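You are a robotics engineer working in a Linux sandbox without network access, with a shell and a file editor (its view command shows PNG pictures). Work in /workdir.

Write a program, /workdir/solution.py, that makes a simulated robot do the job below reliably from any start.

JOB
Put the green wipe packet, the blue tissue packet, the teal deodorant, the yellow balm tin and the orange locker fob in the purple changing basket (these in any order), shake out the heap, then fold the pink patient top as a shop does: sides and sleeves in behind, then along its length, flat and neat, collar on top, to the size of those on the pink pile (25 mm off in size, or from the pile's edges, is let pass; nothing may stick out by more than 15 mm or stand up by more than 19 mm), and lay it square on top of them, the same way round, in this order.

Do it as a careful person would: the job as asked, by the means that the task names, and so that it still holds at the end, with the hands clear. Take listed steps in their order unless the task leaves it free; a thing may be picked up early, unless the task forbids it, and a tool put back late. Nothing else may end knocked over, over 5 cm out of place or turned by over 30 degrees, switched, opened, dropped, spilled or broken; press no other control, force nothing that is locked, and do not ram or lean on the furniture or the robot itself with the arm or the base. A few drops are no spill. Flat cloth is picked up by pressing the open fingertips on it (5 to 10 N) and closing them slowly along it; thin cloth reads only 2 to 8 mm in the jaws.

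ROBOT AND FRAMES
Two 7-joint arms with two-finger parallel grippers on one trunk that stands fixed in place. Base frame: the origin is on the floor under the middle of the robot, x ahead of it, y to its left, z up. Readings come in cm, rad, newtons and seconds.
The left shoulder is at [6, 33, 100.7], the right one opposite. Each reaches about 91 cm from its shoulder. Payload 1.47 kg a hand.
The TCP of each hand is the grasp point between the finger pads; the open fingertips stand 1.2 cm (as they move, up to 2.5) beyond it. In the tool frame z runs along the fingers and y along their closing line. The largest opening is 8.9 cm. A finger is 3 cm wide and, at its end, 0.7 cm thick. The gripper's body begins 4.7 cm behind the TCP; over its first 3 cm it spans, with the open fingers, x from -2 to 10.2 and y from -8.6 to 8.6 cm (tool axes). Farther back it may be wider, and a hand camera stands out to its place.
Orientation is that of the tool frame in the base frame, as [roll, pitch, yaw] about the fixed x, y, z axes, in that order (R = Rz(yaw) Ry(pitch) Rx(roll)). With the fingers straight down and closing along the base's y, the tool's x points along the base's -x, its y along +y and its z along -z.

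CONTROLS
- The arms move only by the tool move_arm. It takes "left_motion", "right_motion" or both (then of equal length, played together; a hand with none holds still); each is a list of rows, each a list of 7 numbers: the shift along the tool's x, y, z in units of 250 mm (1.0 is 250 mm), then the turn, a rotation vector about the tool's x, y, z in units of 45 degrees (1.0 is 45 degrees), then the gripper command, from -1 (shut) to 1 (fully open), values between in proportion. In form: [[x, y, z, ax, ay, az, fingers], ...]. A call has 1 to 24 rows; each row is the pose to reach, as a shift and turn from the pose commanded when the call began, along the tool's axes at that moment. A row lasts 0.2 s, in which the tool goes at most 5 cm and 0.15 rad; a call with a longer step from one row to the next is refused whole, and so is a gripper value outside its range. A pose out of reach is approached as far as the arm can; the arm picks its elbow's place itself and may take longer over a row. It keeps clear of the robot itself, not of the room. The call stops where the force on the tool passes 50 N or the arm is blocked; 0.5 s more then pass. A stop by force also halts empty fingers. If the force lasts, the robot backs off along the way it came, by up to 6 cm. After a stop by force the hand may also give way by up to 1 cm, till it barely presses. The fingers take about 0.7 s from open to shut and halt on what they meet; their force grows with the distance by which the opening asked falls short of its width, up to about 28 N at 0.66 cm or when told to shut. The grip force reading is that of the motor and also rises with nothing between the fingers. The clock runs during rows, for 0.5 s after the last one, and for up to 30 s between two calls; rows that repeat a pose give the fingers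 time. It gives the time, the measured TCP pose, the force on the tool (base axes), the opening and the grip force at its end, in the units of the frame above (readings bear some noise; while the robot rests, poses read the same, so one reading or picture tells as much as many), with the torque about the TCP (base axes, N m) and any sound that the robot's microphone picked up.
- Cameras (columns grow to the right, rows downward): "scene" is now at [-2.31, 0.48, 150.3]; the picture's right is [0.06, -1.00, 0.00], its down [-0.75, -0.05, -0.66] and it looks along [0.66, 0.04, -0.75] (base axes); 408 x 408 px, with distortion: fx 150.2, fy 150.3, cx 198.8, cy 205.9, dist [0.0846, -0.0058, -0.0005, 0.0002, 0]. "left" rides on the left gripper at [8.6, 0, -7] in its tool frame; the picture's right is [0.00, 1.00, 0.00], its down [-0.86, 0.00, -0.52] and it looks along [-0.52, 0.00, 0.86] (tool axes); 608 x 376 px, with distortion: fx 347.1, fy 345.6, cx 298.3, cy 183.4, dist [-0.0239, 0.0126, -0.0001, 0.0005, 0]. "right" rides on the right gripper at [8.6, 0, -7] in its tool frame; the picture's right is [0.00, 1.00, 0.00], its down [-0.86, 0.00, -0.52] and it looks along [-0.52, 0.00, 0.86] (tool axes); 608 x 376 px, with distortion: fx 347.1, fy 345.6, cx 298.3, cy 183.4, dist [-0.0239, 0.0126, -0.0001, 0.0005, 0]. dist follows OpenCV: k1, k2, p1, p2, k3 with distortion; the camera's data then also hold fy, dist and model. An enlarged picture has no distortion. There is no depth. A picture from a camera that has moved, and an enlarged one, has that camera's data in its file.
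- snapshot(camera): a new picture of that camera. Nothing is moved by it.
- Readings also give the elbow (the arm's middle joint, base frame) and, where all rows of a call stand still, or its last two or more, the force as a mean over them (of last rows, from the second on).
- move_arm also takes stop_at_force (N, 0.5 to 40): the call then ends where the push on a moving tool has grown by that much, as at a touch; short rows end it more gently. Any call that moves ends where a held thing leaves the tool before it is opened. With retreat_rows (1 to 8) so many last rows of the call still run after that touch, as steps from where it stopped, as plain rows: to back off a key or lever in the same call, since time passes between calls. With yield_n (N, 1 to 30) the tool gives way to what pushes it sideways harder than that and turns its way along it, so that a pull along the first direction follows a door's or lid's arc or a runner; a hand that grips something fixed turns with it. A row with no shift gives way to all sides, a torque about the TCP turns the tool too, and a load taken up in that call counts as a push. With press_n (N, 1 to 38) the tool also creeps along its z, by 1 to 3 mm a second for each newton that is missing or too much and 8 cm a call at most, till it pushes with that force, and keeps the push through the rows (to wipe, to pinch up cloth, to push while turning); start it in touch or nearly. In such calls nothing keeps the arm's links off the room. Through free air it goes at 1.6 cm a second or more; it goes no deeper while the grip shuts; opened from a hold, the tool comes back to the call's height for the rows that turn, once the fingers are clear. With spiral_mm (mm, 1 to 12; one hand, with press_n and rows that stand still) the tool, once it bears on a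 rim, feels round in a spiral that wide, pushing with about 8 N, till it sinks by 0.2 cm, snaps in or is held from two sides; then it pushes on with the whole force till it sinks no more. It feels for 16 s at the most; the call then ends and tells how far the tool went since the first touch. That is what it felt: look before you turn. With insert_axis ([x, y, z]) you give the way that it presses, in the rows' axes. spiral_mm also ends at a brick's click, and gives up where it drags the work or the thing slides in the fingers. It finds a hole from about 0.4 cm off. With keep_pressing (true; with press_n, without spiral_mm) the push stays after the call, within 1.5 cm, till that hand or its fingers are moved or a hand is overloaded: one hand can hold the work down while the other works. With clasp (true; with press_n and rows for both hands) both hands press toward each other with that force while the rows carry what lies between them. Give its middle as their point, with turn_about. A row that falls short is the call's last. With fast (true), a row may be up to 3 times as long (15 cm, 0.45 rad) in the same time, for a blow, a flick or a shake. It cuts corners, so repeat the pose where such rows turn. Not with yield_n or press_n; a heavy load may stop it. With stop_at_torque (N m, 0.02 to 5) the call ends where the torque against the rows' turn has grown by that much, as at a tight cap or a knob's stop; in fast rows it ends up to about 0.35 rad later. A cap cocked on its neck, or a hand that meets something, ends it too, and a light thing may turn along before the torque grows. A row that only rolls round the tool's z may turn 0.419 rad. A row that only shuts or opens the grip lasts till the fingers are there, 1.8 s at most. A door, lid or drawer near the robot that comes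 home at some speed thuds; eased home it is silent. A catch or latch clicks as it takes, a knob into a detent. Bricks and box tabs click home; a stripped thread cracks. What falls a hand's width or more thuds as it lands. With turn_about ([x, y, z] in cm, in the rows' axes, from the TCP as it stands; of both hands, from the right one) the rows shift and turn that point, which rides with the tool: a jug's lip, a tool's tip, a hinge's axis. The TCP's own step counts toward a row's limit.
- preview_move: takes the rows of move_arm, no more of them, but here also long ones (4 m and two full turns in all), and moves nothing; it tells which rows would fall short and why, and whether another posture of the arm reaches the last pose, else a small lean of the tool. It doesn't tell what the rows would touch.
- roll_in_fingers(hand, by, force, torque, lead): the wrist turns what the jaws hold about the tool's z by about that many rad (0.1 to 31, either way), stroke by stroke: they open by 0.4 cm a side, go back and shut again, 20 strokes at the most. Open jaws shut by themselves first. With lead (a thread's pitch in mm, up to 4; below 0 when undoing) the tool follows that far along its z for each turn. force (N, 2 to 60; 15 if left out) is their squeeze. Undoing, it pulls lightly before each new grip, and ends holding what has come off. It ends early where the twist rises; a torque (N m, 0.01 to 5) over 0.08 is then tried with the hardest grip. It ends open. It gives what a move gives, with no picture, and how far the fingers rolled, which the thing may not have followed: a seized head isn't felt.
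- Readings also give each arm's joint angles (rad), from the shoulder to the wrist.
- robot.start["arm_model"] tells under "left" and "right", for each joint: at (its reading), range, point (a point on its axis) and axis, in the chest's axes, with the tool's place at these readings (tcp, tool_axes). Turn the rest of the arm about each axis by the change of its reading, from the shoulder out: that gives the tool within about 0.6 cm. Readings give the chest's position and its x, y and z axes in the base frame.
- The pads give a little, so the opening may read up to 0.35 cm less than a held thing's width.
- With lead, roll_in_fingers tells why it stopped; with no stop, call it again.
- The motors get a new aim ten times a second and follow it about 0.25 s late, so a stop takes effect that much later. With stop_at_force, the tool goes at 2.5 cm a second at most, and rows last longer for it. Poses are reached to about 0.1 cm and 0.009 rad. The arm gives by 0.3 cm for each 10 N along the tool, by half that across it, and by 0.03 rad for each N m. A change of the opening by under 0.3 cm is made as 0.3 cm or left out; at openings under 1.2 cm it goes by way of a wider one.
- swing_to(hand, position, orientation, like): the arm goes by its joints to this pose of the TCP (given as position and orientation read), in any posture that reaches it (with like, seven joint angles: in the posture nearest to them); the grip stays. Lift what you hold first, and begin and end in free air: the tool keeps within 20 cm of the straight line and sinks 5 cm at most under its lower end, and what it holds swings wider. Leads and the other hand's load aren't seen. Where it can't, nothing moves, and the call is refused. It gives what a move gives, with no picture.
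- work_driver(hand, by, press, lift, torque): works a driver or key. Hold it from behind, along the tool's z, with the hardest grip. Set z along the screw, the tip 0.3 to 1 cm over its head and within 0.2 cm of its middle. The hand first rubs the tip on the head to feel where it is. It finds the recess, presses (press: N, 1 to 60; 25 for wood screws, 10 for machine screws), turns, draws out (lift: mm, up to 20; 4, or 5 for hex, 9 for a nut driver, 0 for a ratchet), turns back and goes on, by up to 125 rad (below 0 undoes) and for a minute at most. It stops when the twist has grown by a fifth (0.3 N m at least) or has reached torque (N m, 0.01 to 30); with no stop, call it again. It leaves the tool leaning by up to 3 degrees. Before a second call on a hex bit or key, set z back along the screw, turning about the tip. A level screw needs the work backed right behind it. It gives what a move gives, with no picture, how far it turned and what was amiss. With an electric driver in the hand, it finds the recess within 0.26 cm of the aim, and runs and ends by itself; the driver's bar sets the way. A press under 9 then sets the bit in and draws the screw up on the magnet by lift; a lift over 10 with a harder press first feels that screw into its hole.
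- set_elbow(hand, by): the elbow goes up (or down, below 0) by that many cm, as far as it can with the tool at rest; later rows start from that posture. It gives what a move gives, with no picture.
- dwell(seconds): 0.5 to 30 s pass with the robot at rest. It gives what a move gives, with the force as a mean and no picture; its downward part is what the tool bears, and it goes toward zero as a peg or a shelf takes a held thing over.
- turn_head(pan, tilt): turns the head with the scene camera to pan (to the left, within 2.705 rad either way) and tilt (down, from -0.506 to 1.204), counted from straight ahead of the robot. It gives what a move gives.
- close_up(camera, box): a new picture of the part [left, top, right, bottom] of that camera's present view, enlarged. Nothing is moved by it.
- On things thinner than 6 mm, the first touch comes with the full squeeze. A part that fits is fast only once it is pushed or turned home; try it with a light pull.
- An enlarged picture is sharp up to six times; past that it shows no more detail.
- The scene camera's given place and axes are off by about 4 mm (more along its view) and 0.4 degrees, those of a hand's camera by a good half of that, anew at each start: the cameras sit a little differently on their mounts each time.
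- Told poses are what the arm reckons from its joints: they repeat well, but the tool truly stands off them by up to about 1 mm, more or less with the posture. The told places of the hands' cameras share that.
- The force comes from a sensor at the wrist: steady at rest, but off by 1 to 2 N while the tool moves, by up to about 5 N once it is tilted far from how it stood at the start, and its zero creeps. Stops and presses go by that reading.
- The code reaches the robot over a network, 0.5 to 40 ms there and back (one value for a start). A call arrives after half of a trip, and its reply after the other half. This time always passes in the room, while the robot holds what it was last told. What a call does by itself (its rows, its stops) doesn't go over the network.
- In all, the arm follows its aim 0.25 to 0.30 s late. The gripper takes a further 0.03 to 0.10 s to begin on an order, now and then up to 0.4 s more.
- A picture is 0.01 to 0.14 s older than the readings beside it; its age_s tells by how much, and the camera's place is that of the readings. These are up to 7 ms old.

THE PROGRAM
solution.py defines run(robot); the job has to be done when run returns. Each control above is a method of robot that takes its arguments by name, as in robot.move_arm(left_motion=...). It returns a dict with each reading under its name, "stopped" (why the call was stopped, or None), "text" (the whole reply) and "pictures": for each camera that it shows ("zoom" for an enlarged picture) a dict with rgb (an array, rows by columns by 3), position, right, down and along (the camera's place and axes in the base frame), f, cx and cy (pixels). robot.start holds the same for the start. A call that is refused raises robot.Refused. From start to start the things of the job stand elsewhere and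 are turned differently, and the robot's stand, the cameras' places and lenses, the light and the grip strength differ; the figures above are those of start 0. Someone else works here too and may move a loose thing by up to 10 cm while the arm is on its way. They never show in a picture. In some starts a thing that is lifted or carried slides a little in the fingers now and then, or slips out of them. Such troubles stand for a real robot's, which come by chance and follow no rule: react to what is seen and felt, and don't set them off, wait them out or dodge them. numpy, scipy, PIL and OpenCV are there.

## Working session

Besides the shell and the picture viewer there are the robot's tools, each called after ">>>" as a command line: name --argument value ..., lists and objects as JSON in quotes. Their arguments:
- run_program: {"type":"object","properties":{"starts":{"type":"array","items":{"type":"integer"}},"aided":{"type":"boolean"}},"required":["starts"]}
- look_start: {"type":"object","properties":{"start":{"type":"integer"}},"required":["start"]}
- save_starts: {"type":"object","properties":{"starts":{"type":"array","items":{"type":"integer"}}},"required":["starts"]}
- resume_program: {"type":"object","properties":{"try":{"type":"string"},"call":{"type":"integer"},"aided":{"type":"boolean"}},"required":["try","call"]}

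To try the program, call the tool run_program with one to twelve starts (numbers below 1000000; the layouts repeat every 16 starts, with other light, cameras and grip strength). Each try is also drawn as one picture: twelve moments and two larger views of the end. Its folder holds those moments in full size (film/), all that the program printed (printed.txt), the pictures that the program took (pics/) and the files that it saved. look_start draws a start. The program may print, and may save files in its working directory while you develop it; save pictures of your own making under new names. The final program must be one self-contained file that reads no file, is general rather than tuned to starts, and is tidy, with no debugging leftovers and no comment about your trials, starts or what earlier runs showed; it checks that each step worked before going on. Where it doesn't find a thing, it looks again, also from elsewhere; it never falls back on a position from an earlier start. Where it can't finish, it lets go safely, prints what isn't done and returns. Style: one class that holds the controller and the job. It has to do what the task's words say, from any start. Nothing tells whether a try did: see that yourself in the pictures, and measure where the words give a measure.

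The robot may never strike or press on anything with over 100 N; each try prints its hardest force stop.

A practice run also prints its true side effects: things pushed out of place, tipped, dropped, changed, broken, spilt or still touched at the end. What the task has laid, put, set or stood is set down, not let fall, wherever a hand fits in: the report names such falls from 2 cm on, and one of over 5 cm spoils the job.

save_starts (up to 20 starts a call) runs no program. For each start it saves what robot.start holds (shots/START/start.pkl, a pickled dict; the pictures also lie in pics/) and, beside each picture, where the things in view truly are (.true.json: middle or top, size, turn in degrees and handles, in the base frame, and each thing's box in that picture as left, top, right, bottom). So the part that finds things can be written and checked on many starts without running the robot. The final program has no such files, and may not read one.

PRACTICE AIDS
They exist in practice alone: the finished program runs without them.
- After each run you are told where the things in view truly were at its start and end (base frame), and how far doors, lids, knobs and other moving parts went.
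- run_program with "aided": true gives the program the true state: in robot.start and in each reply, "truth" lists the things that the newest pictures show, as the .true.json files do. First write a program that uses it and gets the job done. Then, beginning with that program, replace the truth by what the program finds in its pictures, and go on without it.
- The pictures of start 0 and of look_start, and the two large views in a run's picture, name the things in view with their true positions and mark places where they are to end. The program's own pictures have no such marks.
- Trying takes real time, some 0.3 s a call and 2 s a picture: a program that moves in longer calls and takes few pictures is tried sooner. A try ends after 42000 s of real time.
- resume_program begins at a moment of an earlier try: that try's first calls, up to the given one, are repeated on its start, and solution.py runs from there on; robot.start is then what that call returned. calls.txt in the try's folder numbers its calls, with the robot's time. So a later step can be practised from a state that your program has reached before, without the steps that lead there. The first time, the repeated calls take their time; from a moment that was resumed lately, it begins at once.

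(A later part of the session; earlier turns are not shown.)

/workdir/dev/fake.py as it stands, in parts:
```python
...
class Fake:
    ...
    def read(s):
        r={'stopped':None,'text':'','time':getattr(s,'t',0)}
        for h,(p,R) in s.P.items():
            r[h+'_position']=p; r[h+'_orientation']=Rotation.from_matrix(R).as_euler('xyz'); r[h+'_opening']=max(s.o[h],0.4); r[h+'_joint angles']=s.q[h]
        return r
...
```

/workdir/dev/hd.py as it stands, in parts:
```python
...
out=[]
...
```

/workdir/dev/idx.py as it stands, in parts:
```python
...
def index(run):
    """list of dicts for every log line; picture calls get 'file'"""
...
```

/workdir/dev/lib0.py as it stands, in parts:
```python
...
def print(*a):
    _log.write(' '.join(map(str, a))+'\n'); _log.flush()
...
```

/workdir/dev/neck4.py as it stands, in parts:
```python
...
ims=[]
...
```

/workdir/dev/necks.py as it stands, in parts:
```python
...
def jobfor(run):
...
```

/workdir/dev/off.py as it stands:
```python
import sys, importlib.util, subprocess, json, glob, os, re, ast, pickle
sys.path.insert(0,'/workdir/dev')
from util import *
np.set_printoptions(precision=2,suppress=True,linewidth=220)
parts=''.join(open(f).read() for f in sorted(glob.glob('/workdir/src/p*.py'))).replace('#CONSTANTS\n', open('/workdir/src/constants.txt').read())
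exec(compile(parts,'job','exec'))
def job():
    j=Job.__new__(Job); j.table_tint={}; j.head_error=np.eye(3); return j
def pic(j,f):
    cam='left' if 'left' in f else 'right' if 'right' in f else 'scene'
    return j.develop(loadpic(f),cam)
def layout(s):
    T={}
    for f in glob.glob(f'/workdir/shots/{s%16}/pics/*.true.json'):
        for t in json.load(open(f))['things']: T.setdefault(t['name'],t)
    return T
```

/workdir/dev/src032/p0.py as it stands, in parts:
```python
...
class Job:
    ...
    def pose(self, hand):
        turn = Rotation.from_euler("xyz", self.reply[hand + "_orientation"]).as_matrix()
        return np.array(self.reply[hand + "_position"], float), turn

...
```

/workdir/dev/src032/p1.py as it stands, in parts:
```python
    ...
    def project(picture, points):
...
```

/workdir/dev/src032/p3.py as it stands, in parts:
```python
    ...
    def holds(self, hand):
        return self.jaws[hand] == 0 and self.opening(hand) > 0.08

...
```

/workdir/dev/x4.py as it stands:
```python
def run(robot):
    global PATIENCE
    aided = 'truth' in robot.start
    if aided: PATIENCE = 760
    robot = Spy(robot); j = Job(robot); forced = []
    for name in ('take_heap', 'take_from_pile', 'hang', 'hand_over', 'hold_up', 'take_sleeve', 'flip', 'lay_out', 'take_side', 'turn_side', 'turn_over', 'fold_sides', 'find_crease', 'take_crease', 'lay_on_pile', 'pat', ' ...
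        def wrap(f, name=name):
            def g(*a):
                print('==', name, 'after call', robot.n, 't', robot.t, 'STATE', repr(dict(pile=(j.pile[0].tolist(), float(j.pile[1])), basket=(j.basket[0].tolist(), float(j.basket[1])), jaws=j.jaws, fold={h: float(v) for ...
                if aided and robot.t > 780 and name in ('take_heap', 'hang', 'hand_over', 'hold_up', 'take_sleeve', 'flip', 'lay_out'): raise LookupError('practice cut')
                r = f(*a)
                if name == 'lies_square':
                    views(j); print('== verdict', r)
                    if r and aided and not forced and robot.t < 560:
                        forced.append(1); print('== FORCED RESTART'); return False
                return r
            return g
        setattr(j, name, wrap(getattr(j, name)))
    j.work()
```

View /tmp/t.png

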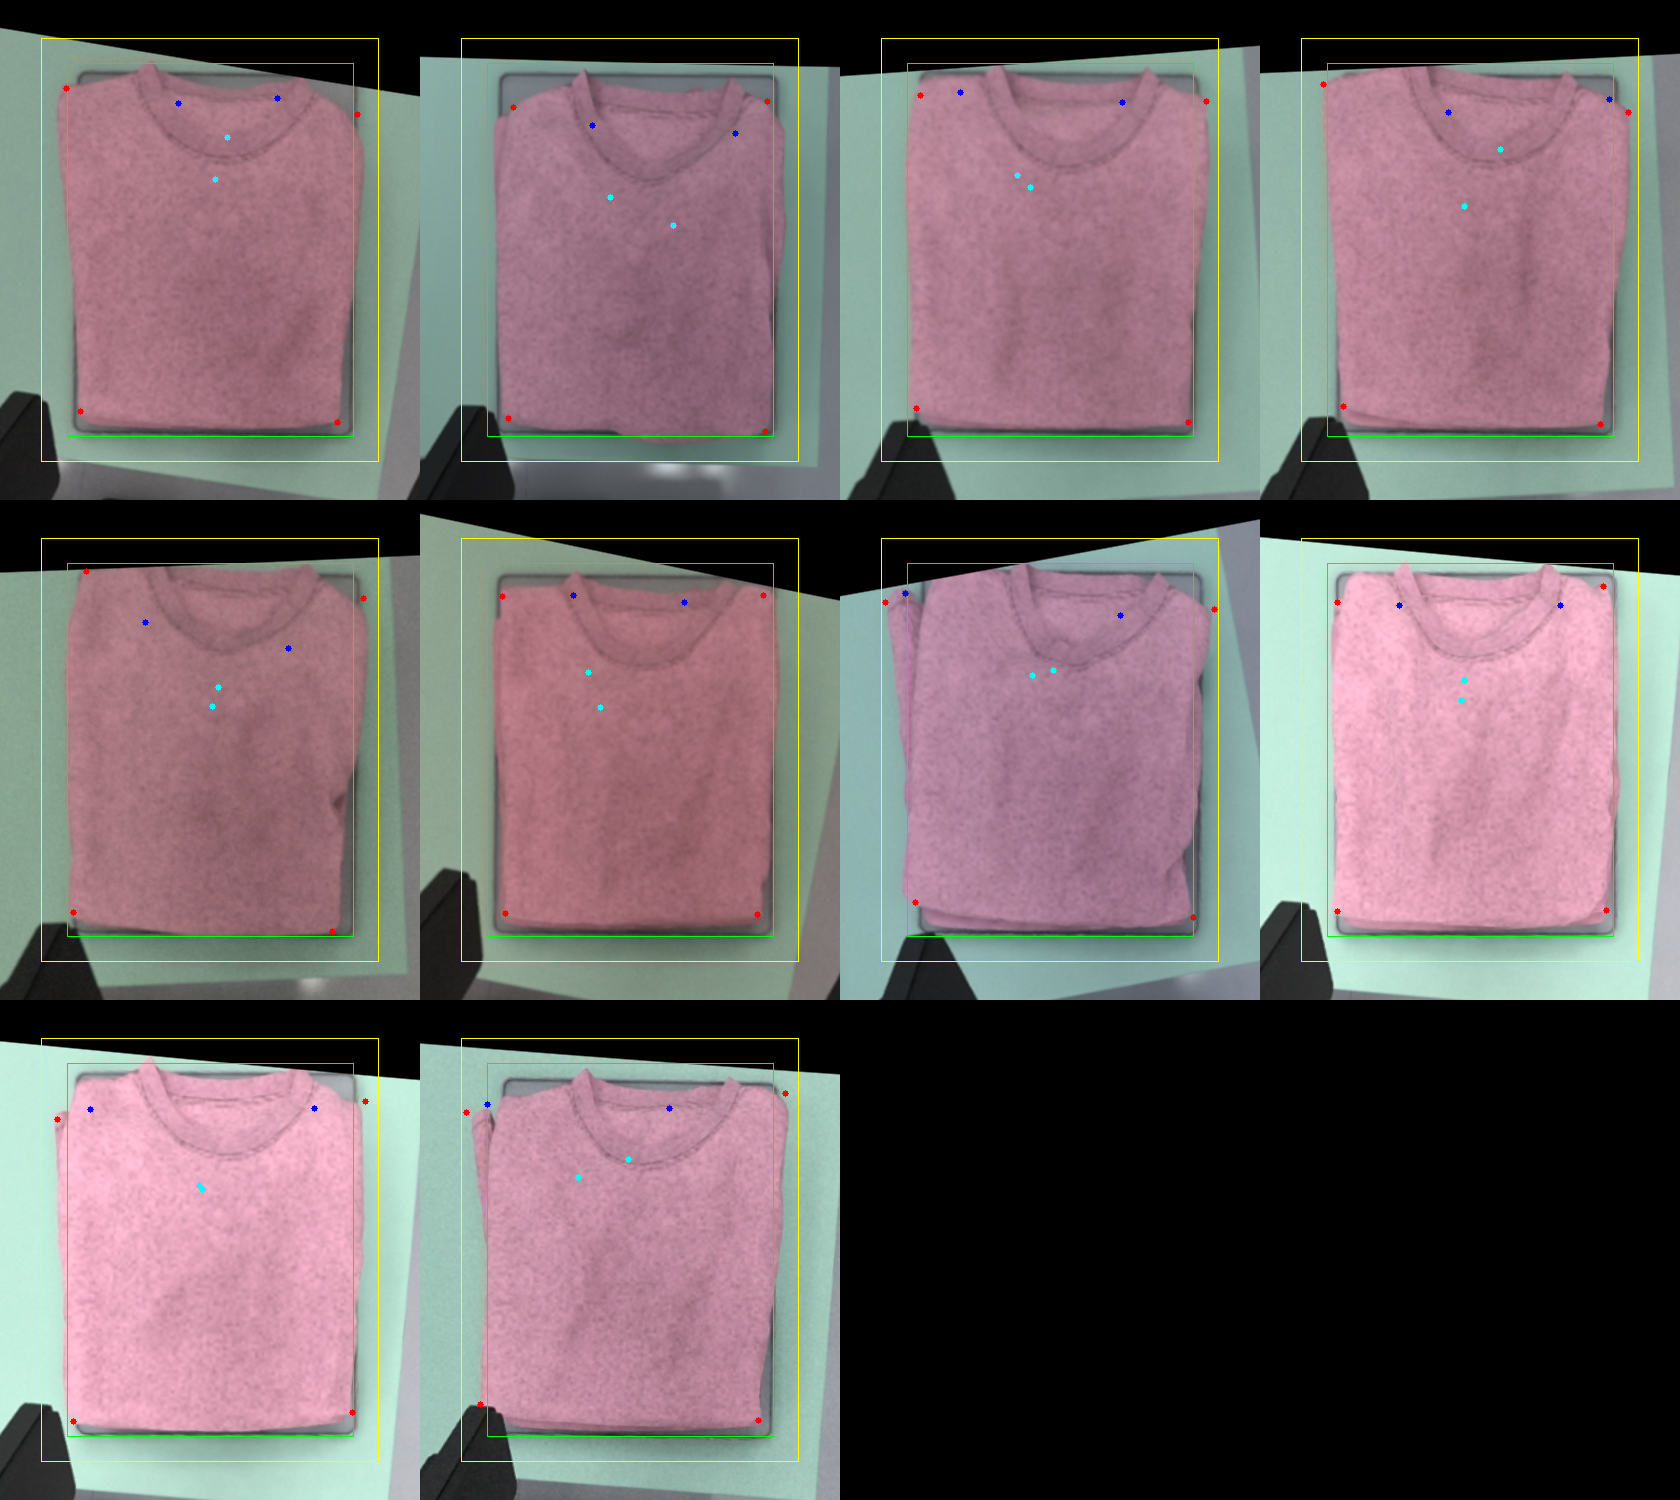

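```bash
cd /workdir/dev; cat hd.py; echo ------; cat hd3.py; echo ------; cat holds2.py; echo -----; cat idx.py
```

```text
# collects all two-hand holds with truth into /tmp/holds.pkl
import sys; __name__='x'
exec(open('/workdir/dev/necks.py').read())
out=[]
for run in sorted(glob.glob('/workdir/runs/02[5679]_start*')):
    try: j,idx=jobfor(run)
    except Exception as e: print(run,e); continue
    L=R=T=F=None; stage=''
    for i,d in enumerate(idx):
        L=d.get('l',L); R=d.get('r',R); T=d.get('truth',T)
        if d['line'].startswith('== '): stage=d['line'].split()[1]
        if 'file' in d: F=d
        if d['line'].startswith('outline') and stage=='hold_up' and T:
            # fingertips: about 2.5 beyond the TCP along a tool leaning ~62 degrees
            tips={h:np.array(p)+2.5*j.tool(j.bearing(h,p),62)[:,2] for h,p in(('left',L),('right',R))}
            j.tip=lambda h:tips[h]; j.zoom=lambda p:pic(j,F['file']); P=print; print=lambda *a:None
            try: ys,dp=j.hanging('left','right')
            except RuntimeError: print=P; continue
            print=P
            nxt=[e['line'].split()[1] for e in idx[i:] if e['line'].startswith('== ')][:2]
            out.append(dict(run=os.path.basename(run),n=F['n'],file=F['file'],ys=ys,depths=dp,tips=tips,P=dict(zip(('H1','H2','S1','S2','N'),map(np.array,T['own_corners']+[T['neck']]))),nxt=nxt))
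pickle.dump(out,open('/tmp/holds.pkl','wb')); print(len(out))
------
from hd2 import *
import itertools
for run,g in itertools.groupby(D,key=lambda d:d['run']):
    if run[:3] not in('027','029'): continue
    print(run[-3:],' '.join(f"[{d['l']},{d['r']} #{d['n']} {d['depths'].max():.0f}] {'>'.join(d['nxt'][:1]).replace('take_sleeve','T').replace('flip','F').replace('hang','G')}{'G' if d['nxt'][:2]==['take_sleeve','hang'] else ''}" for d in g))
------
import sys; sys.path.insert(0,'/workdir/dev')
from idx import *
import cv2
# every outline picture (one hand and both) with what each hand holds
def holds(run):
    idx=index(run); out=[]; L=R=T=F=None; stage=''
    for d in idx:
        L=d.get('l',L); R=d.get('r',R); T=d.get('truth',T)
        if d['line'].startswith('== '): stage=d['line'].split()[1]; t=d['line'].split()[6] if len(d['line'].split())>6 else ''
        if 'file' in d: F=d
        if d['line'].startswith('outline') and stage in('hang','hold_up'):
            P=dict(zip(('H1','H2','S1','S2','N'),T['own_corners']+[T['neck']]))
            near=lambda p:' '.join('%s:%d'%(k,v) for v,k in sorted((np.linalg.norm(p-np.array(q)),k) for k,q in P.items())[:2])
            hs=[h for h in('left','right') if h in d['line']]
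            out.append((F,' | '.join(h[0]+' '+near(L if h=='left' else R) for h in hs),t,len(hs)))
    return out
ims=[]; H=int(sys.argv[2]); N=int(sys.argv[3])
for s in sys.argv[4:]:
    for F,l,t,n in holds(f'/workdir/runs/{sys.argv[1]}_start{s}'):
        im=cv2.imread(F['file']); 
        if n==2: im=im[:int(im.shape[0]*0.7)]
        w=H if n==2 else H
        im=cv2.resize(im,(H,int(H*0.7)),interpolation=cv2.INTER_AREA) if n==2 else np.pad(cv2.resize(im,(int(H*0.7),int(H*.7)),interpolation=cv2.INTER_AREA),((0,0),(0,H-int(H*.7)),(0,0)))
        for k,x in enumerate((f"{s} #{F['n']} t{t}",l)): cv2.rectangle(im,(0,k*13),(H,k*13+13),(0,0,0),-1); cv2.putText(im,x,(3,11+k*13),0,0.4,(0,255,255),1)
        ims.append(im)
    while len(ims)%N: ims.append(ims[0]*0)
cv2.imwrite('/tmp/m.png',np.vstack([np.hstack(ims[i:i+N]) for i in range(0,len(ims),N)]))
-----
import re, glob, os, sys, ast, numpy as np
def index(run):
    """list of dicts for every log line; picture calls get 'file'"""
    files = sorted(f for f in glob.glob(run + '/pics/*.png') if not os.path.basename(f).startswith('000'))
    out = []; k = len(files) - len(re.findall(r'^#\d+ \d+s (?:snapshot|close_up)', open(run + '/log.txt').read(), re.M)); k = max(k, 0)
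    for l in open(run + '/log.txt'):
        l = l.rstrip('\n'); d = dict(line=l)
        m = re.match(r'#(\d+) (\d+)s (\w+)', l)
        if m:
            d.update(n=int(m[1]), real=int(m[2]), call=m[3])
            t = re.search(r"TRUTH (\{.*?\})", l)
            if t: d['truth'] = ast.literal_eval(t[1])
            for h in 'lr':
                p = re.search(r'\| %s \[(.*?)\] F \[(.*?)\] o ([\d.]+)' % h, l)
                if p: d[h] = np.array(p[1].split(), float); d[h + 'F'] = np.array(p[2].split(), float); d[h + 'o'] = float(p[3])
            t = re.search(r' t ([\d.]+) late', l)
            if t: d['t'] = float(t[1])
            if m[3] in ('snapshot', 'close_up') and k < len(files): d['file'] = files[k]; k += 1
        out.append(d)
    return out
def before(idx, prefix):
    res = []; last = None
    for d in idx:
        if 'file' in d: last = d
        if d['line'].startswith(prefix): res.append((last, d['line']))
    return res
def montage(items, out, cols, H):
    import cv2
    ims = []
    for f, label in items:
        im = cv2.imread(f); im = cv2.resize(im, (int(im.shape[1] * H / im.shape[0]), H), interpolation=cv2.INTER_AREA)
        cv2.putText(im, label, (3, 13), 0, 0.42, (0, 255, 255), 1); ims.append(im)
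    rows = [np.hstack(ims[i:i + cols]) for i in range(0, len(ims), cols)]
    W = max(r.shape[1] for r in rows)
    cv2.imwrite(out, np.vstack([np.pad(r, ((0, 0), (0, W - r.shape[1]), (0, 0))) for r in rows]))
```

```bash
cd /workdir/dev; cat hd2.py; sed -i "s#runs/02\[5679\]_start#runs/032_start#" hd.py; ls /tmp/holds.pkl; cp /tmp/holds.pkl /tmp/holds_old.pkl 2>/dev/null; python3 hd.py
cat > tr.py <<'E'
# usage: tr.py RUNGLOB : sequence of holds with what each hand truly holds
import sys; sys.path.insert(0,'/workdir/dev')
from idx import *
for run in sorted(glob.glob('/workdir/runs/%s*'%sys.argv[1])):
    idx=index(run); L=R=T=F=None; stage=''; out=[]
    for d in idx:
        L=d.get('l',L); R=d.get('r',R); T=d.get('truth',T)
        if 'n' in d: n=d['n']
        if d['line'].startswith('== '):
            stage=d['line'].split()[1]
            if stage in('take_sleeve','flip','lay_out','take_heap'): out.append({'take_sleeve':'T','flip':'F','lay_out':'**LAY**','take_heap':'\n   HEAP'}[stage])
        if d['line'].startswith('Mishap'): out.append('!%s@%s#%d'%(d['line'][8:30],stage,n))
        if d['line'].startswith('notch'):
            v=re.findall(r'-?\d+\.\d+',d['line'].replace('float64','')); out.append('n%.0f/%.0f,%.0f'%tuple(map(float,v[1:4])))
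        if d['line'].startswith('outline') and stage in('hang','hold_up'):
            P=dict(zip(('H1','H2','S1','S2','N'),T['own_corners']+[T['neck']]))
            near=lambda p:'%s:%d'%min((np.linalg.norm(p-np.array(q)),k) for k,q in P.items())[::-1]
            dep=max(map(int,re.findall(r'\d+',d['line'].split('[')[-1])))
            if stage=='hang': h='l' if 'left' in d['line'] else 'r'; out.append('\n      (%s %s %d #%d)'%(h,near(L if h=='l' else R),dep,n))
            else: out.append('[%s %s sp%.0f d%d #%d]'%(near(L),near(R),np.linalg.norm(L-R),dep,n))
    print(run[-12:],' '.join(out))
E
python3 tr.py 032
```

```text
import pickle, numpy as np, cv2
D=pickle.load(open('/tmp/holds.pkl','rb'))
def label(d,h):
    t=d['tips'][h]; dist={k:np.linalg.norm(t-p) for k,p in d['P'].items()}
    s=[k for k in('S1','S2') if dist[k]<6]; hh=[k for k in('H1','H2') if dist[k]<8]
    if s and dist['N']<14: return 'B'+s[0][1]
    if s: return s[0]
    if hh: return hh[0]
    if dist['N']<14: return 'N'
    return '?'
for d in D:
    d['l'],d['r']=label(d,'left'),label(d,'right'); d['span']=np.linalg.norm(d['tips']['left']-d['tips']['right']); d['mid']=(d['tips']['left']+d['tips']['right'])/2
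    d['off']=d['ys']-d['mid'][1]
    a,b=sorted((d['l'],d['r'])); d['kind']=a[0]+b[0]+('d' if a[0]=='H' and b[0]=='S' and a[1]==b[1] else '')
if __name__=='__main__':
    import sys, collections
    print(collections.Counter(d['kind'] for d in D))
    kinds=sys.argv[1:]; ims=[]
    for d in sorted(D,key=lambda d:(d['kind'],d['depths'].max())):
        if d['kind'] not in kinds: continue
        flip=d['l'][0]!='H' and d['r'][0]=='H'   # draw the hem hand on the left
        s=-1 if flip else 1; im=np.zeros((130,180,3),np.uint8); px=lambda o,z:(int(90-2*s*o),int(12+2*z))
        cv2.fillPoly(im,[np.array([px(o,z) for o,z in zip(d['off'],d['depths'])])],(90,70,110))
        for k,p in d['P'].items(): cv2.circle(im,px(p[1]-d['mid'][1],d['mid'][2]-p[2]),3,{'H':(255,100,0),'S':(0,255,0),'N':(0,0,255)}[k[0]],-1)
        steps=(d['depths'][:-8]-d['depths'][8:])*np.sign(d['off'][4:-4]); o=d['off'][steps.argmax()+4]
        cv2.line(im,px(o,0),px(o,steps.max()),(0,255,255) if steps.max()>=11 else (128,128,128),1)
        cv2.putText(im,f"{d['run'][-3:]}#{d['n']} {d['kind']} {d['span']:.0f} {d['depths'].max():.0f}",(2,10),0,0.38,(255,255,255),1); ims.append(im)
    while len(ims)%10: ims.append(ims[0]*0)
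    cv2.imwrite('/tmp/m.png',np.vstack([np.hstack(ims[i:i+10]) for i in range(0,len(ims),10)]))
/tmp/holds.pkl
130
032_start705 
   HEAP 
      (l H2:26 50 #106) 
      (r N:4 62 #116) [H2:3 N:4 sp64 d28 #130] n17/10,19 T [H1:3 N:5 sp59 d32 #146] n12/12,4 
      (r N:3 66 #151) [H2:5 N:4 sp61 d24 #163] n16/15,11 T [H1:5 N:5 sp60 d30 #180] n11/8,4 
      (r N:4 64 #185) [H2:4 N:5 sp64 d30 #199] n18/9,22 T [H2:4 S2:2 sp66 d38 #217] n18/4,9 T [S1:2 S2:3 sp54 d52 #231] F !the top is not in the @hold_up#241 
   HEAP 
      (l H2:2 74 #247) 
      (r S2:3 72 #257) [H2:3 S2:3 sp69 d41 #271] n24/1,9 T [S1:1 S2:3 sp63 d46 #288] F [H2:3 H1:3 sp40 d62 #301] **LAY**
032_start706 
   HEAP 
      (l S2:9 42 #105) 
      (r H2:3 74 #115) [S2:1 H2:3 sp71 d42 #130] n22/6,1 T [S2:1 S1:2 sp63 d46 #146] F [H1:3 H2:5 sp39 d58 #159] **LAY** !the top does not lie s@FORCED#227 
   HEAP 
      (r S2:17 46 #237) 
      (l H2:2 77 #247) [H2:2 N:12 sp64 d36 #258] n8/3,12 T [H2:3 N:8 sp60 d38 #274] n30/26,19 T [H1:4 N:8 sp65 d32 #292] n10/8,6 
      (r N:5 74 #297) [H1:1 N:8 sp63 d30 #309] n10/13,8 T [H2:5 N:8 sp60 d32 #325] n14/11,7 T [H1:3 N:8 sp59 d28 #341] n20/8,8 T [S2:1 N:7 sp44 d58 #352] n28/42,16 
      (r N:6 68 #357) [H1:3 N:8 sp64 d32 #369] n10/8,7 T [H2:8 N:8 sp57 d37 #384] n32/25,5 T [H1:15 N:8 sp62 d32 #401] n6/7,3 !the hem's corners were@hold_up#401
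032_start708 
   HEAP 
      (l H2:19 46 #111) 
      (r S2:3 68 #121) [H2:2 S2:5 sp68 d38 #135] n12/1,6 T [H2:3 N:7 sp63 d40 #153] n33/20,21 T [H1:3 N:7 sp64 d32 #169] n12/14,8 
      (r N:5 72 #174) [H1:2 N:7 sp66 d30 #187] n14/12,5 T [H2:4 N:7 sp60 d34 #203] n23/20,4 T [H1:3 N:7 sp63 d21 #220] n6/4,4 
      (r N:5 73 #225) [H1:3 N:7 sp66 d30 #238] n12/12,6 T [H2:7 N:7 sp62 d32 #256] n15/16,4 T [H1:18 N:7 sp62 d30 #273] n6/9,5 
      (r N:6 76 #278) [H1:2 N:7 sp66 d30 #291] n12/8,6 T [H2:7 N:7 sp55 d40 #304] n16/25,4 
      (l H2:7 76 #309) [H2:8 N:2 sp67 d40 #322] n10/1,14 T [H2:8 S2:1 sp66 d42 #341] n18/3,10 T [S1:6 S2:1 sp54 d44 #355] F [H2:2 H1:2 sp36 d58 #369] 
      (r H1:2 69 #374) [S1:3 H1:2 sp64 d40 #385] n16/8,6 T
032_start709 
   HEAP 
      (l S2:19 46 #99) 
      (r S1:2 64 #109) [H1:5 S1:2 sp64 d38 #122] n24/10,5 T [S2:2 S1:2 sp65 d45 #140] F [H1:5 H2:6 sp38 d63 #154] **LAY** !the top does not lie s@FORCED#226 
   HEAP 
      (r S2:16 49 #237) 
      (l H2:3 77 #247) [H2:3 N:14 sp66 d38 #260] n8/3,11 T [H2:3 N:8 sp64 d45 #279] n8/27,20 
      (r N:6 75 #284) [H1:3 N:8 sp66 d35 #297] n9/7,4 T [H2:7 N:7 sp63 d41 #314] n14/19,4 T [H1:11 N:6 sp63 d36 #331] n8/5,0 
      (r N:7 74 #336) [H1:4 N:8 sp64 d36 #347] n7/15,5 T [H2:9 N:7 sp60 d42 #363] n12/24,5 
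      (l H2:8 78 #368) [H2:9 N:16 sp66 d44 #381] n8/3,14 T [H2:9 N:12 sp60 d44 #397] n18/21,24 T
032_start710 
   HEAP 
      (l S2:7 44 #110) 
      (r S1:3 68 #120) [S2:2 S1:3 sp66 d34 #133] n6/7,5 T [S2:18 S1:3 sp54 d41 #148] n10/27,1 
      (l S2:17 55 #153) 
      (r S1:4 66 #163) [H1:2 S1:5 sp58 d31 #174] n6/7,4 T [H1:19 S1:4 sp49 d46 #187] n22/18,30 !the top is not in the @hang#191 
   HEAP 
      (l H1:5 53 #201) 
      (r S2:9 68 #211) [H2:2 S2:12 sp69 d38 #225] n7/2,9 T [H2:2 N:7 sp65 d42 #244] n28/23,27 T [H1:2 N:7 sp71 d38 #264] n10/3,3 
      (r N:7 79 #269) [H1:3 N:7 sp67 d36 #282] n6/11,4 T [H2:4 N:7 sp60 d34 #300] n8/14,3 
      (l H2:4 74 #305) [H2:5 N:7 sp66 d36 #318] n9/3,10 T [H2:5 S2:3 sp62 d34 #336] n6/2,18 
      (r S2:3 66 #341) [H2:3 S2:3 sp61 d34 #353] n6/2,20 T !the top is not in the @hold_up#371 
   HEAP 
      (r N:6 58 #381) 
      (l H2:5 66 #391) [H2:5 S2:5 sp58 d30 #402] n6/0,7 T
032_start711 
   HEAP 
      (l N:11 72 #103) !the top is not in the @hang#112 
   HEAP 
      (l N:8 68 #122) 
      (r H1:2 71 #132) [N:9 H1:1 sp66 d34 #145] n6/16,1 T [S1:2 H1:2 sp66 d34 #164] n4/16,2 
      (l S1:2 74 #169) [S1:2 H1:3 sp67 d40 #181] n22/10,0 T [S1:2 S2:2 sp63 d44 #198] F [H2:2 H1:4 sp40 d59 #212] **LAY**
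032_start713 
   HEAP 
      (l S2:9 42 #102) 
      (r H2:3 76 #112) [S2:2 H2:3 sp66 d40 #125] n23/9,5 T [S2:2 S1:1 sp62 d46 #142] F [H1:3 H2:7 sp41 d60 #156] **LAY** !the top does not lie s@FORCED#224 
   HEAP !the top is not in the @hang#233 
   HEAP 
      (l H1:4 62 #243) 
      (r N:2 67 #253) [H1:4 N:2 sp62 d30 #265] n8/6,18 T [H1:4 S1:2 sp65 d42 #284] n22/4,7 T [S2:1 S1:2 sp63 d44 #300] F [H1:4 H2:4 sp40 d62 #312] **LAY** !the collar is not wher@find_crease#342 
   HEAP 
      (l N:11 60 #352) 
      (r H2:3 75 #362) [N:13 H2:3 sp62 d32 #372] n8/15,9 T [S2:1 H2:3 sp63 d42 #389] n22/9,6 T
032_start715 
   HEAP 
      (l S2:4 40 #99) 
      (r H2:4 66 #109) [S2:2 H2:6 sp64 d30 #122] n24/1,17 T [S2:2 S1:3 sp63 d37 #138] n36/2,25 T [S2:2 H2:5 sp68 d34 #157] n20/0,4 T [S2:2 S1:2 sp62 d38 #174] n32/0,17 
      (l S2:2 78 #179) [S2:2 H2:2 sp70 d42 #192] n22/3,2 T [S2:2 S1:3 sp65 d46 #210] F [S2:3 H2:4 sp64 d40 #228] 
      (l S2:3 66 #233) [S2:3 H2:4 sp59 d42 #244] n22/6,9 T [S2:3 S1:3 sp63 d51 #261] F [H1:3 H2:3 sp41 d58 #273] **LAY**
032_start716 
   HEAP 
      (l S2:10 42 #99) 
      (r H2:4 70 #109) [S2:2 H2:4 sp69 d44 #122] n24/4,3 T [S2:2 S1:2 sp65 d49 #140] F [H1:4 H2:5 sp37 d58 #153] **LAY** !the top does not lie s@verdict#221 
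   HEAP 
      (r S2:22 54 #232) 
      (l H2:2 69 #242) [H2:2 S2:12 sp61 d34 #253] n8/2,10 T [H2:2 N:8 sp57 d36 #268] n6/26,17 
      (r N:5 64 #273) [H2:4 N:8 sp59 d34 #285] n4/19,12 T [H1:4 N:8 sp66 d38 #303] n6/2,8 
      (l H1:4 72 #308) [H1:4 N:1 sp61 d40 #318] n8/3,17 T [H1:4 S1:3 sp68 d42 #338] n16/1,9 T [S2:3 S1:3 sp60 d38 #354] n38/34,2 T [H1:2 S1:2 sp65 d37 #372] n12/4,1 
      (r S1:2 78 #377) [H1:4 S1:2 sp66 d37 #390] n26/16,3 T
032_start717 
   HEAP 
      (l S2:4 40 #99) 
      (r H2:4 66 #109) [S2:1 H2:5 sp67 d28 #123] n23/1,12 T [S2:1 S1:2 sp63 d48 #139] F [H1:3 H2:4 sp40 d60 #152] **LAY** !the top does not lie s@FORCED#220 
   HEAP 
      (r S2:18 47 #231) 
      (l S1:2 45 #241) 
      (r S2:5 54 #251) 
      (l H2:3 68 #261) [H2:6 N:5 sp60 d26 #272] n6/8,9 T [H2:5 S1:2 sp52 d48 #285] n16/23,20 
      (r S1:2 75 #290) [H1:3 S1:2 sp72 d41 #305] n23/0,6 T [S2:4 S1:2 sp63 d46 #322] F [H1:3 H2:4 sp39 d58 #336] **LAY**
032_start718 
   HEAP 
      (l N:13 74 #113) 
      (r H1:5 72 #123) [N:4 H1:3 sp61 d30 #133] n4/9,1 T [S2:20 H1:4 sp57 d46 #148] n4/31,21 
      (l N:20 74 #153) [S2:20 H1:7 sp63 d40 #165] n10/16,11 T [S2:4 H2:11 sp57 d32 #181] n12/11,11 
      (l N:3 68 #186) [N:5 H1:3 sp63 d26 #198] n12/5,13 T [N:3 H2:18 sp60 d39 #214] n6/12,8 
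      (r H2:15 70 #219) [N:3 H2:18 sp67 d34 #232] n4/10,3 T [S2:8 H2:18 sp63 d43 #249] n8/11,3 
      (l S2:7 78 #254) [S2:8 H2:2 sp66 d38 #267] n6/10,2 T [N:5 H2:2 sp55 d33 #281] n5/11,2 
      (l N:6 62 #286) [N:6 H2:3 sp57 d36 #298] n5/12,2 T [S1:3 H2:3 sp50 d60 #311] n10/33,15 
      (l S1:3 77 #316) [S1:3 H1:3 sp73 d44 #330] n21/10,3 T [S1:2 S2:2 sp65 d48 #349] F [H2:3 H1:3 sp39 d56 #362] **LAY** !the top could not be p@take_crease#419
032_start719 
   HEAP 
      (l N:14 73 #101) 
      (r H1:8 70 #111) [N:13 H1:9 sp63 d33 #123] n6/5,3 T [S2:9 H1:9 sp54 d52 #137] n13/32,18 
      (l S2:7 64 #142) [S2:9 H1:11 sp64 d44 #154] n18/15,8 T [S2:8 S1:2 sp55 d49 #167] n36/10,14 
      (l S2:8 74 #172) [S2:9 H2:3 sp69 d42 #186] n13/10,1 T [S2:8 S1:3 sp55 d50 #199] F [H1:4 H2:4 sp38 d56 #213] **LAY**
```

```bash
cd /workdir/dev; python3 -c "
import pickle
o=pickle.load(open('/tmp/holds_old.pkl','rb')); n=pickle.load(open('/tmp/holds.pkl','rb')); print(len(o),len(n),set(d['run'][:3] for d in o))
pickle.dump(o,open('/workdir/dev/holds_old.pkl','wb')); pickle.dump(n,open('/workdir/dev/holds032.pkl','wb'))
"
cat > hv.py <<'E'
# usage: hv.py FILTER page : rectified hold pictures with truth
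import sys; ARGS=sys.argv[1:]; __name__='x'
exec(open('/workdir/dev/necks.py').read())
from hd2 import D
J={}
def image(d,s=4):
    run='/workdir/runs/'+d['run']
    if run not in J: J[run]=jobfor(run)[0]
    j=J[run]; p=pic(j,d['file']); x,y,z=d['mid']
    Z,Y=np.meshgrid(z+4-np.arange(56*s)/s,y+40-np.arange(80*s)/s,indexing='ij')
    im=cv2.remap(cv2.imread(d['file']),j.project(p,np.dstack([Y*0+x,Y,Z])).astype(np.float32),None,cv2.INTER_LINEAR)
    for k,q in d['P'].items():
        r=p['position']+(q-p['position'])*(x-p['position'][0])/(q[0]-p['position'][0])
        c=(int((y+40-r[1])*s),int((z+4-r[2])*s)); cv2.circle(im,c,3,{'H':(255,100,0),'S':(0,255,0),'N':(0,0,255)}[k[0]],-1); cv2.putText(im,k[1:],(c[0]+3,c[1]+10),0,0.35,(255,255,255),1)
    cv2.putText(im,f"{d['run'][-3:]}#{d['n']} {d['l']},{d['r']} {d['span']:.0f}",(2,56*s-4),0,0.45,(0,255,255),1); return im
if ARGS:
    sel=[d for d in D if eval(ARGS[0])]; print(len(sel)); k=int(ARGS[1]); ims=[image(d) for d in sel[30*k:30*k+30]]
    while len(ims)%5: ims.append(ims[0]*0)
    cv2.imwrite('/tmp/m.png',np.vstack([np.hstack(ims[i:i+5]) for i in range(0,len(ims),5)]))
E
python3 hd2.py HN; python3 hv.py "d['kind'] in ('HN','?H','?N','??')" 0
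```

```text
190 130 {'026', '029', '027'}
Counter({'HN': 46, 'HSd': 23, 'SS': 19, 'HH': 13, '?N': 8, '?H': 6, '?S': 4, 'BH': 4, '??': 3, 'HS': 2, 'NS': 1, '?B': 1})
63
```

View /tmp/m.png

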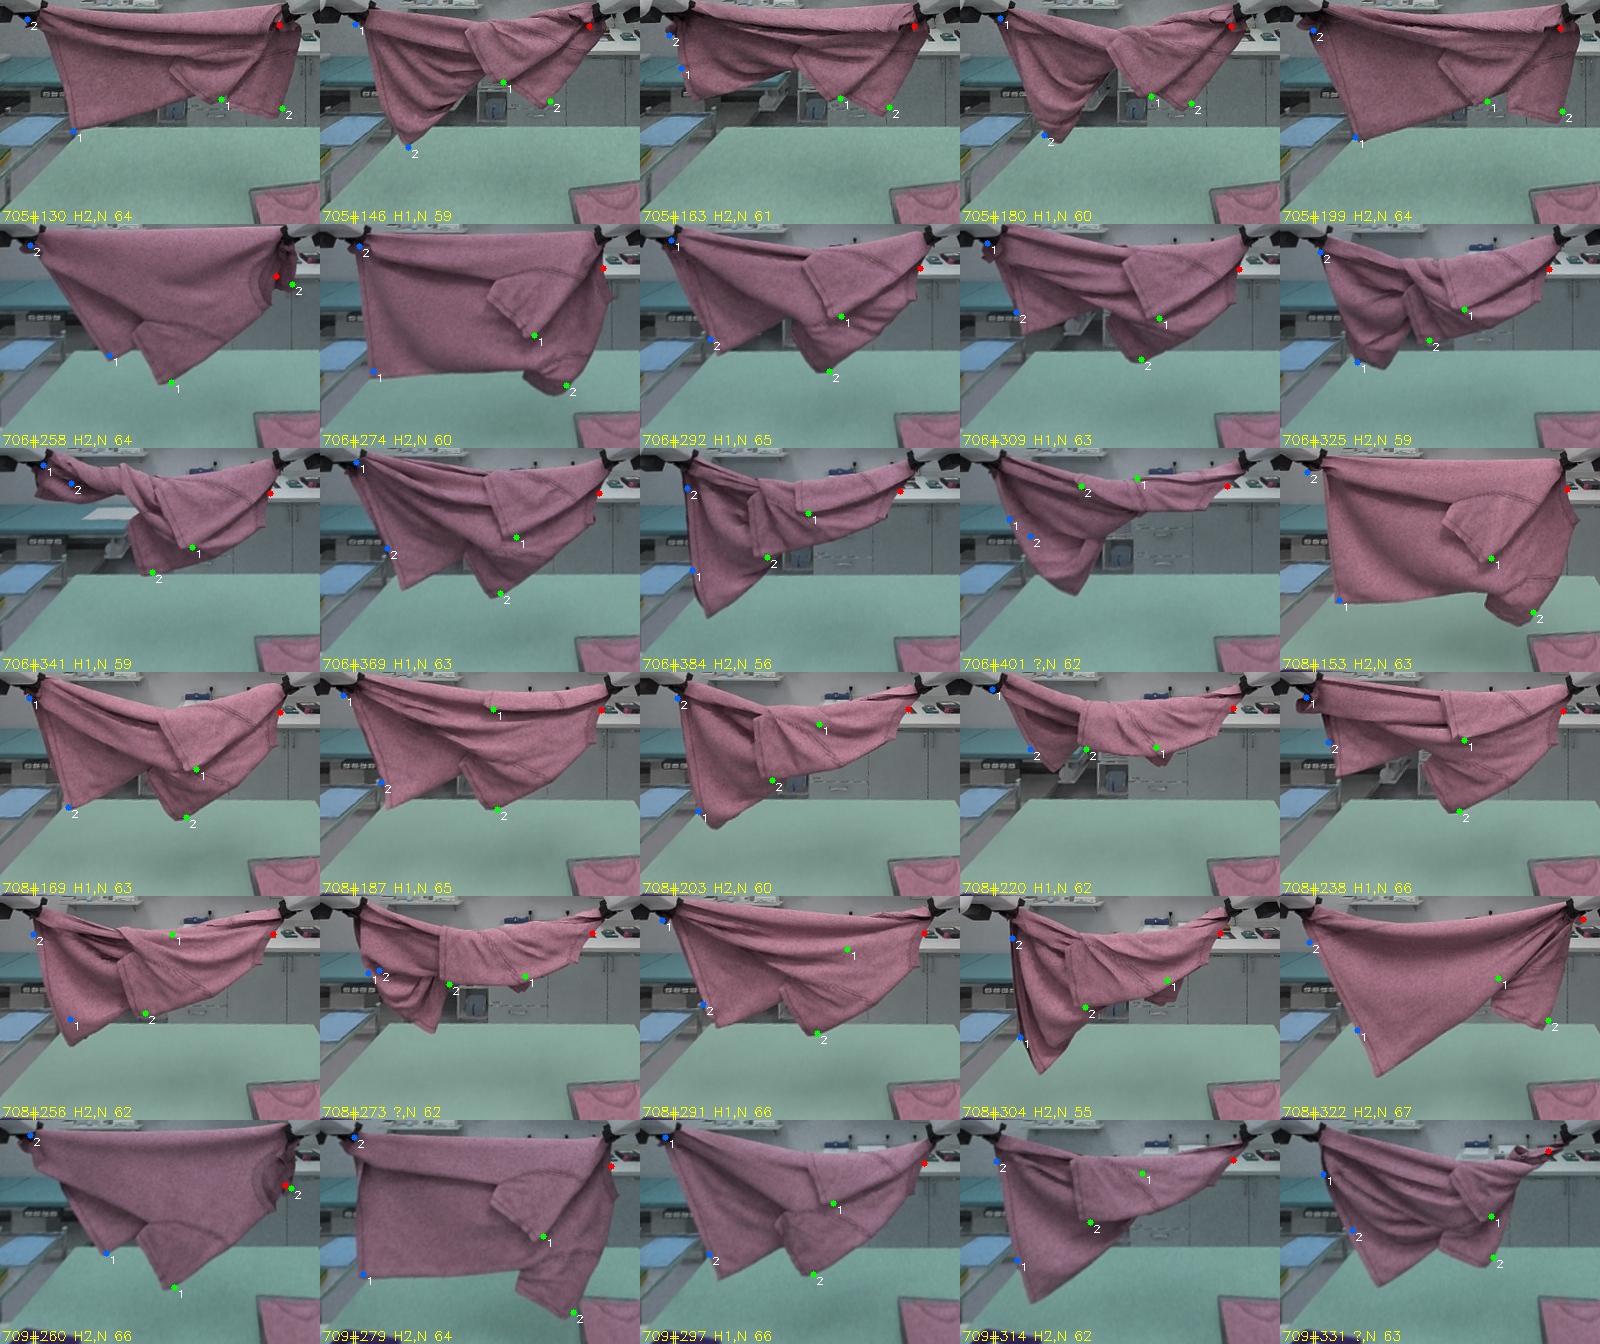

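```bash
cd /workdir/dev; python3 hv.py "d['kind'] in ('HN','?H','?N','??')" 1; cp /tmp/m.png /tmp/m1.png; python3 hv.py "d['kind'] in ('HSd','BH','HS','NS')" 0; cp /tmp/m.png /tmp/m2.png
```

```text
63
30
```

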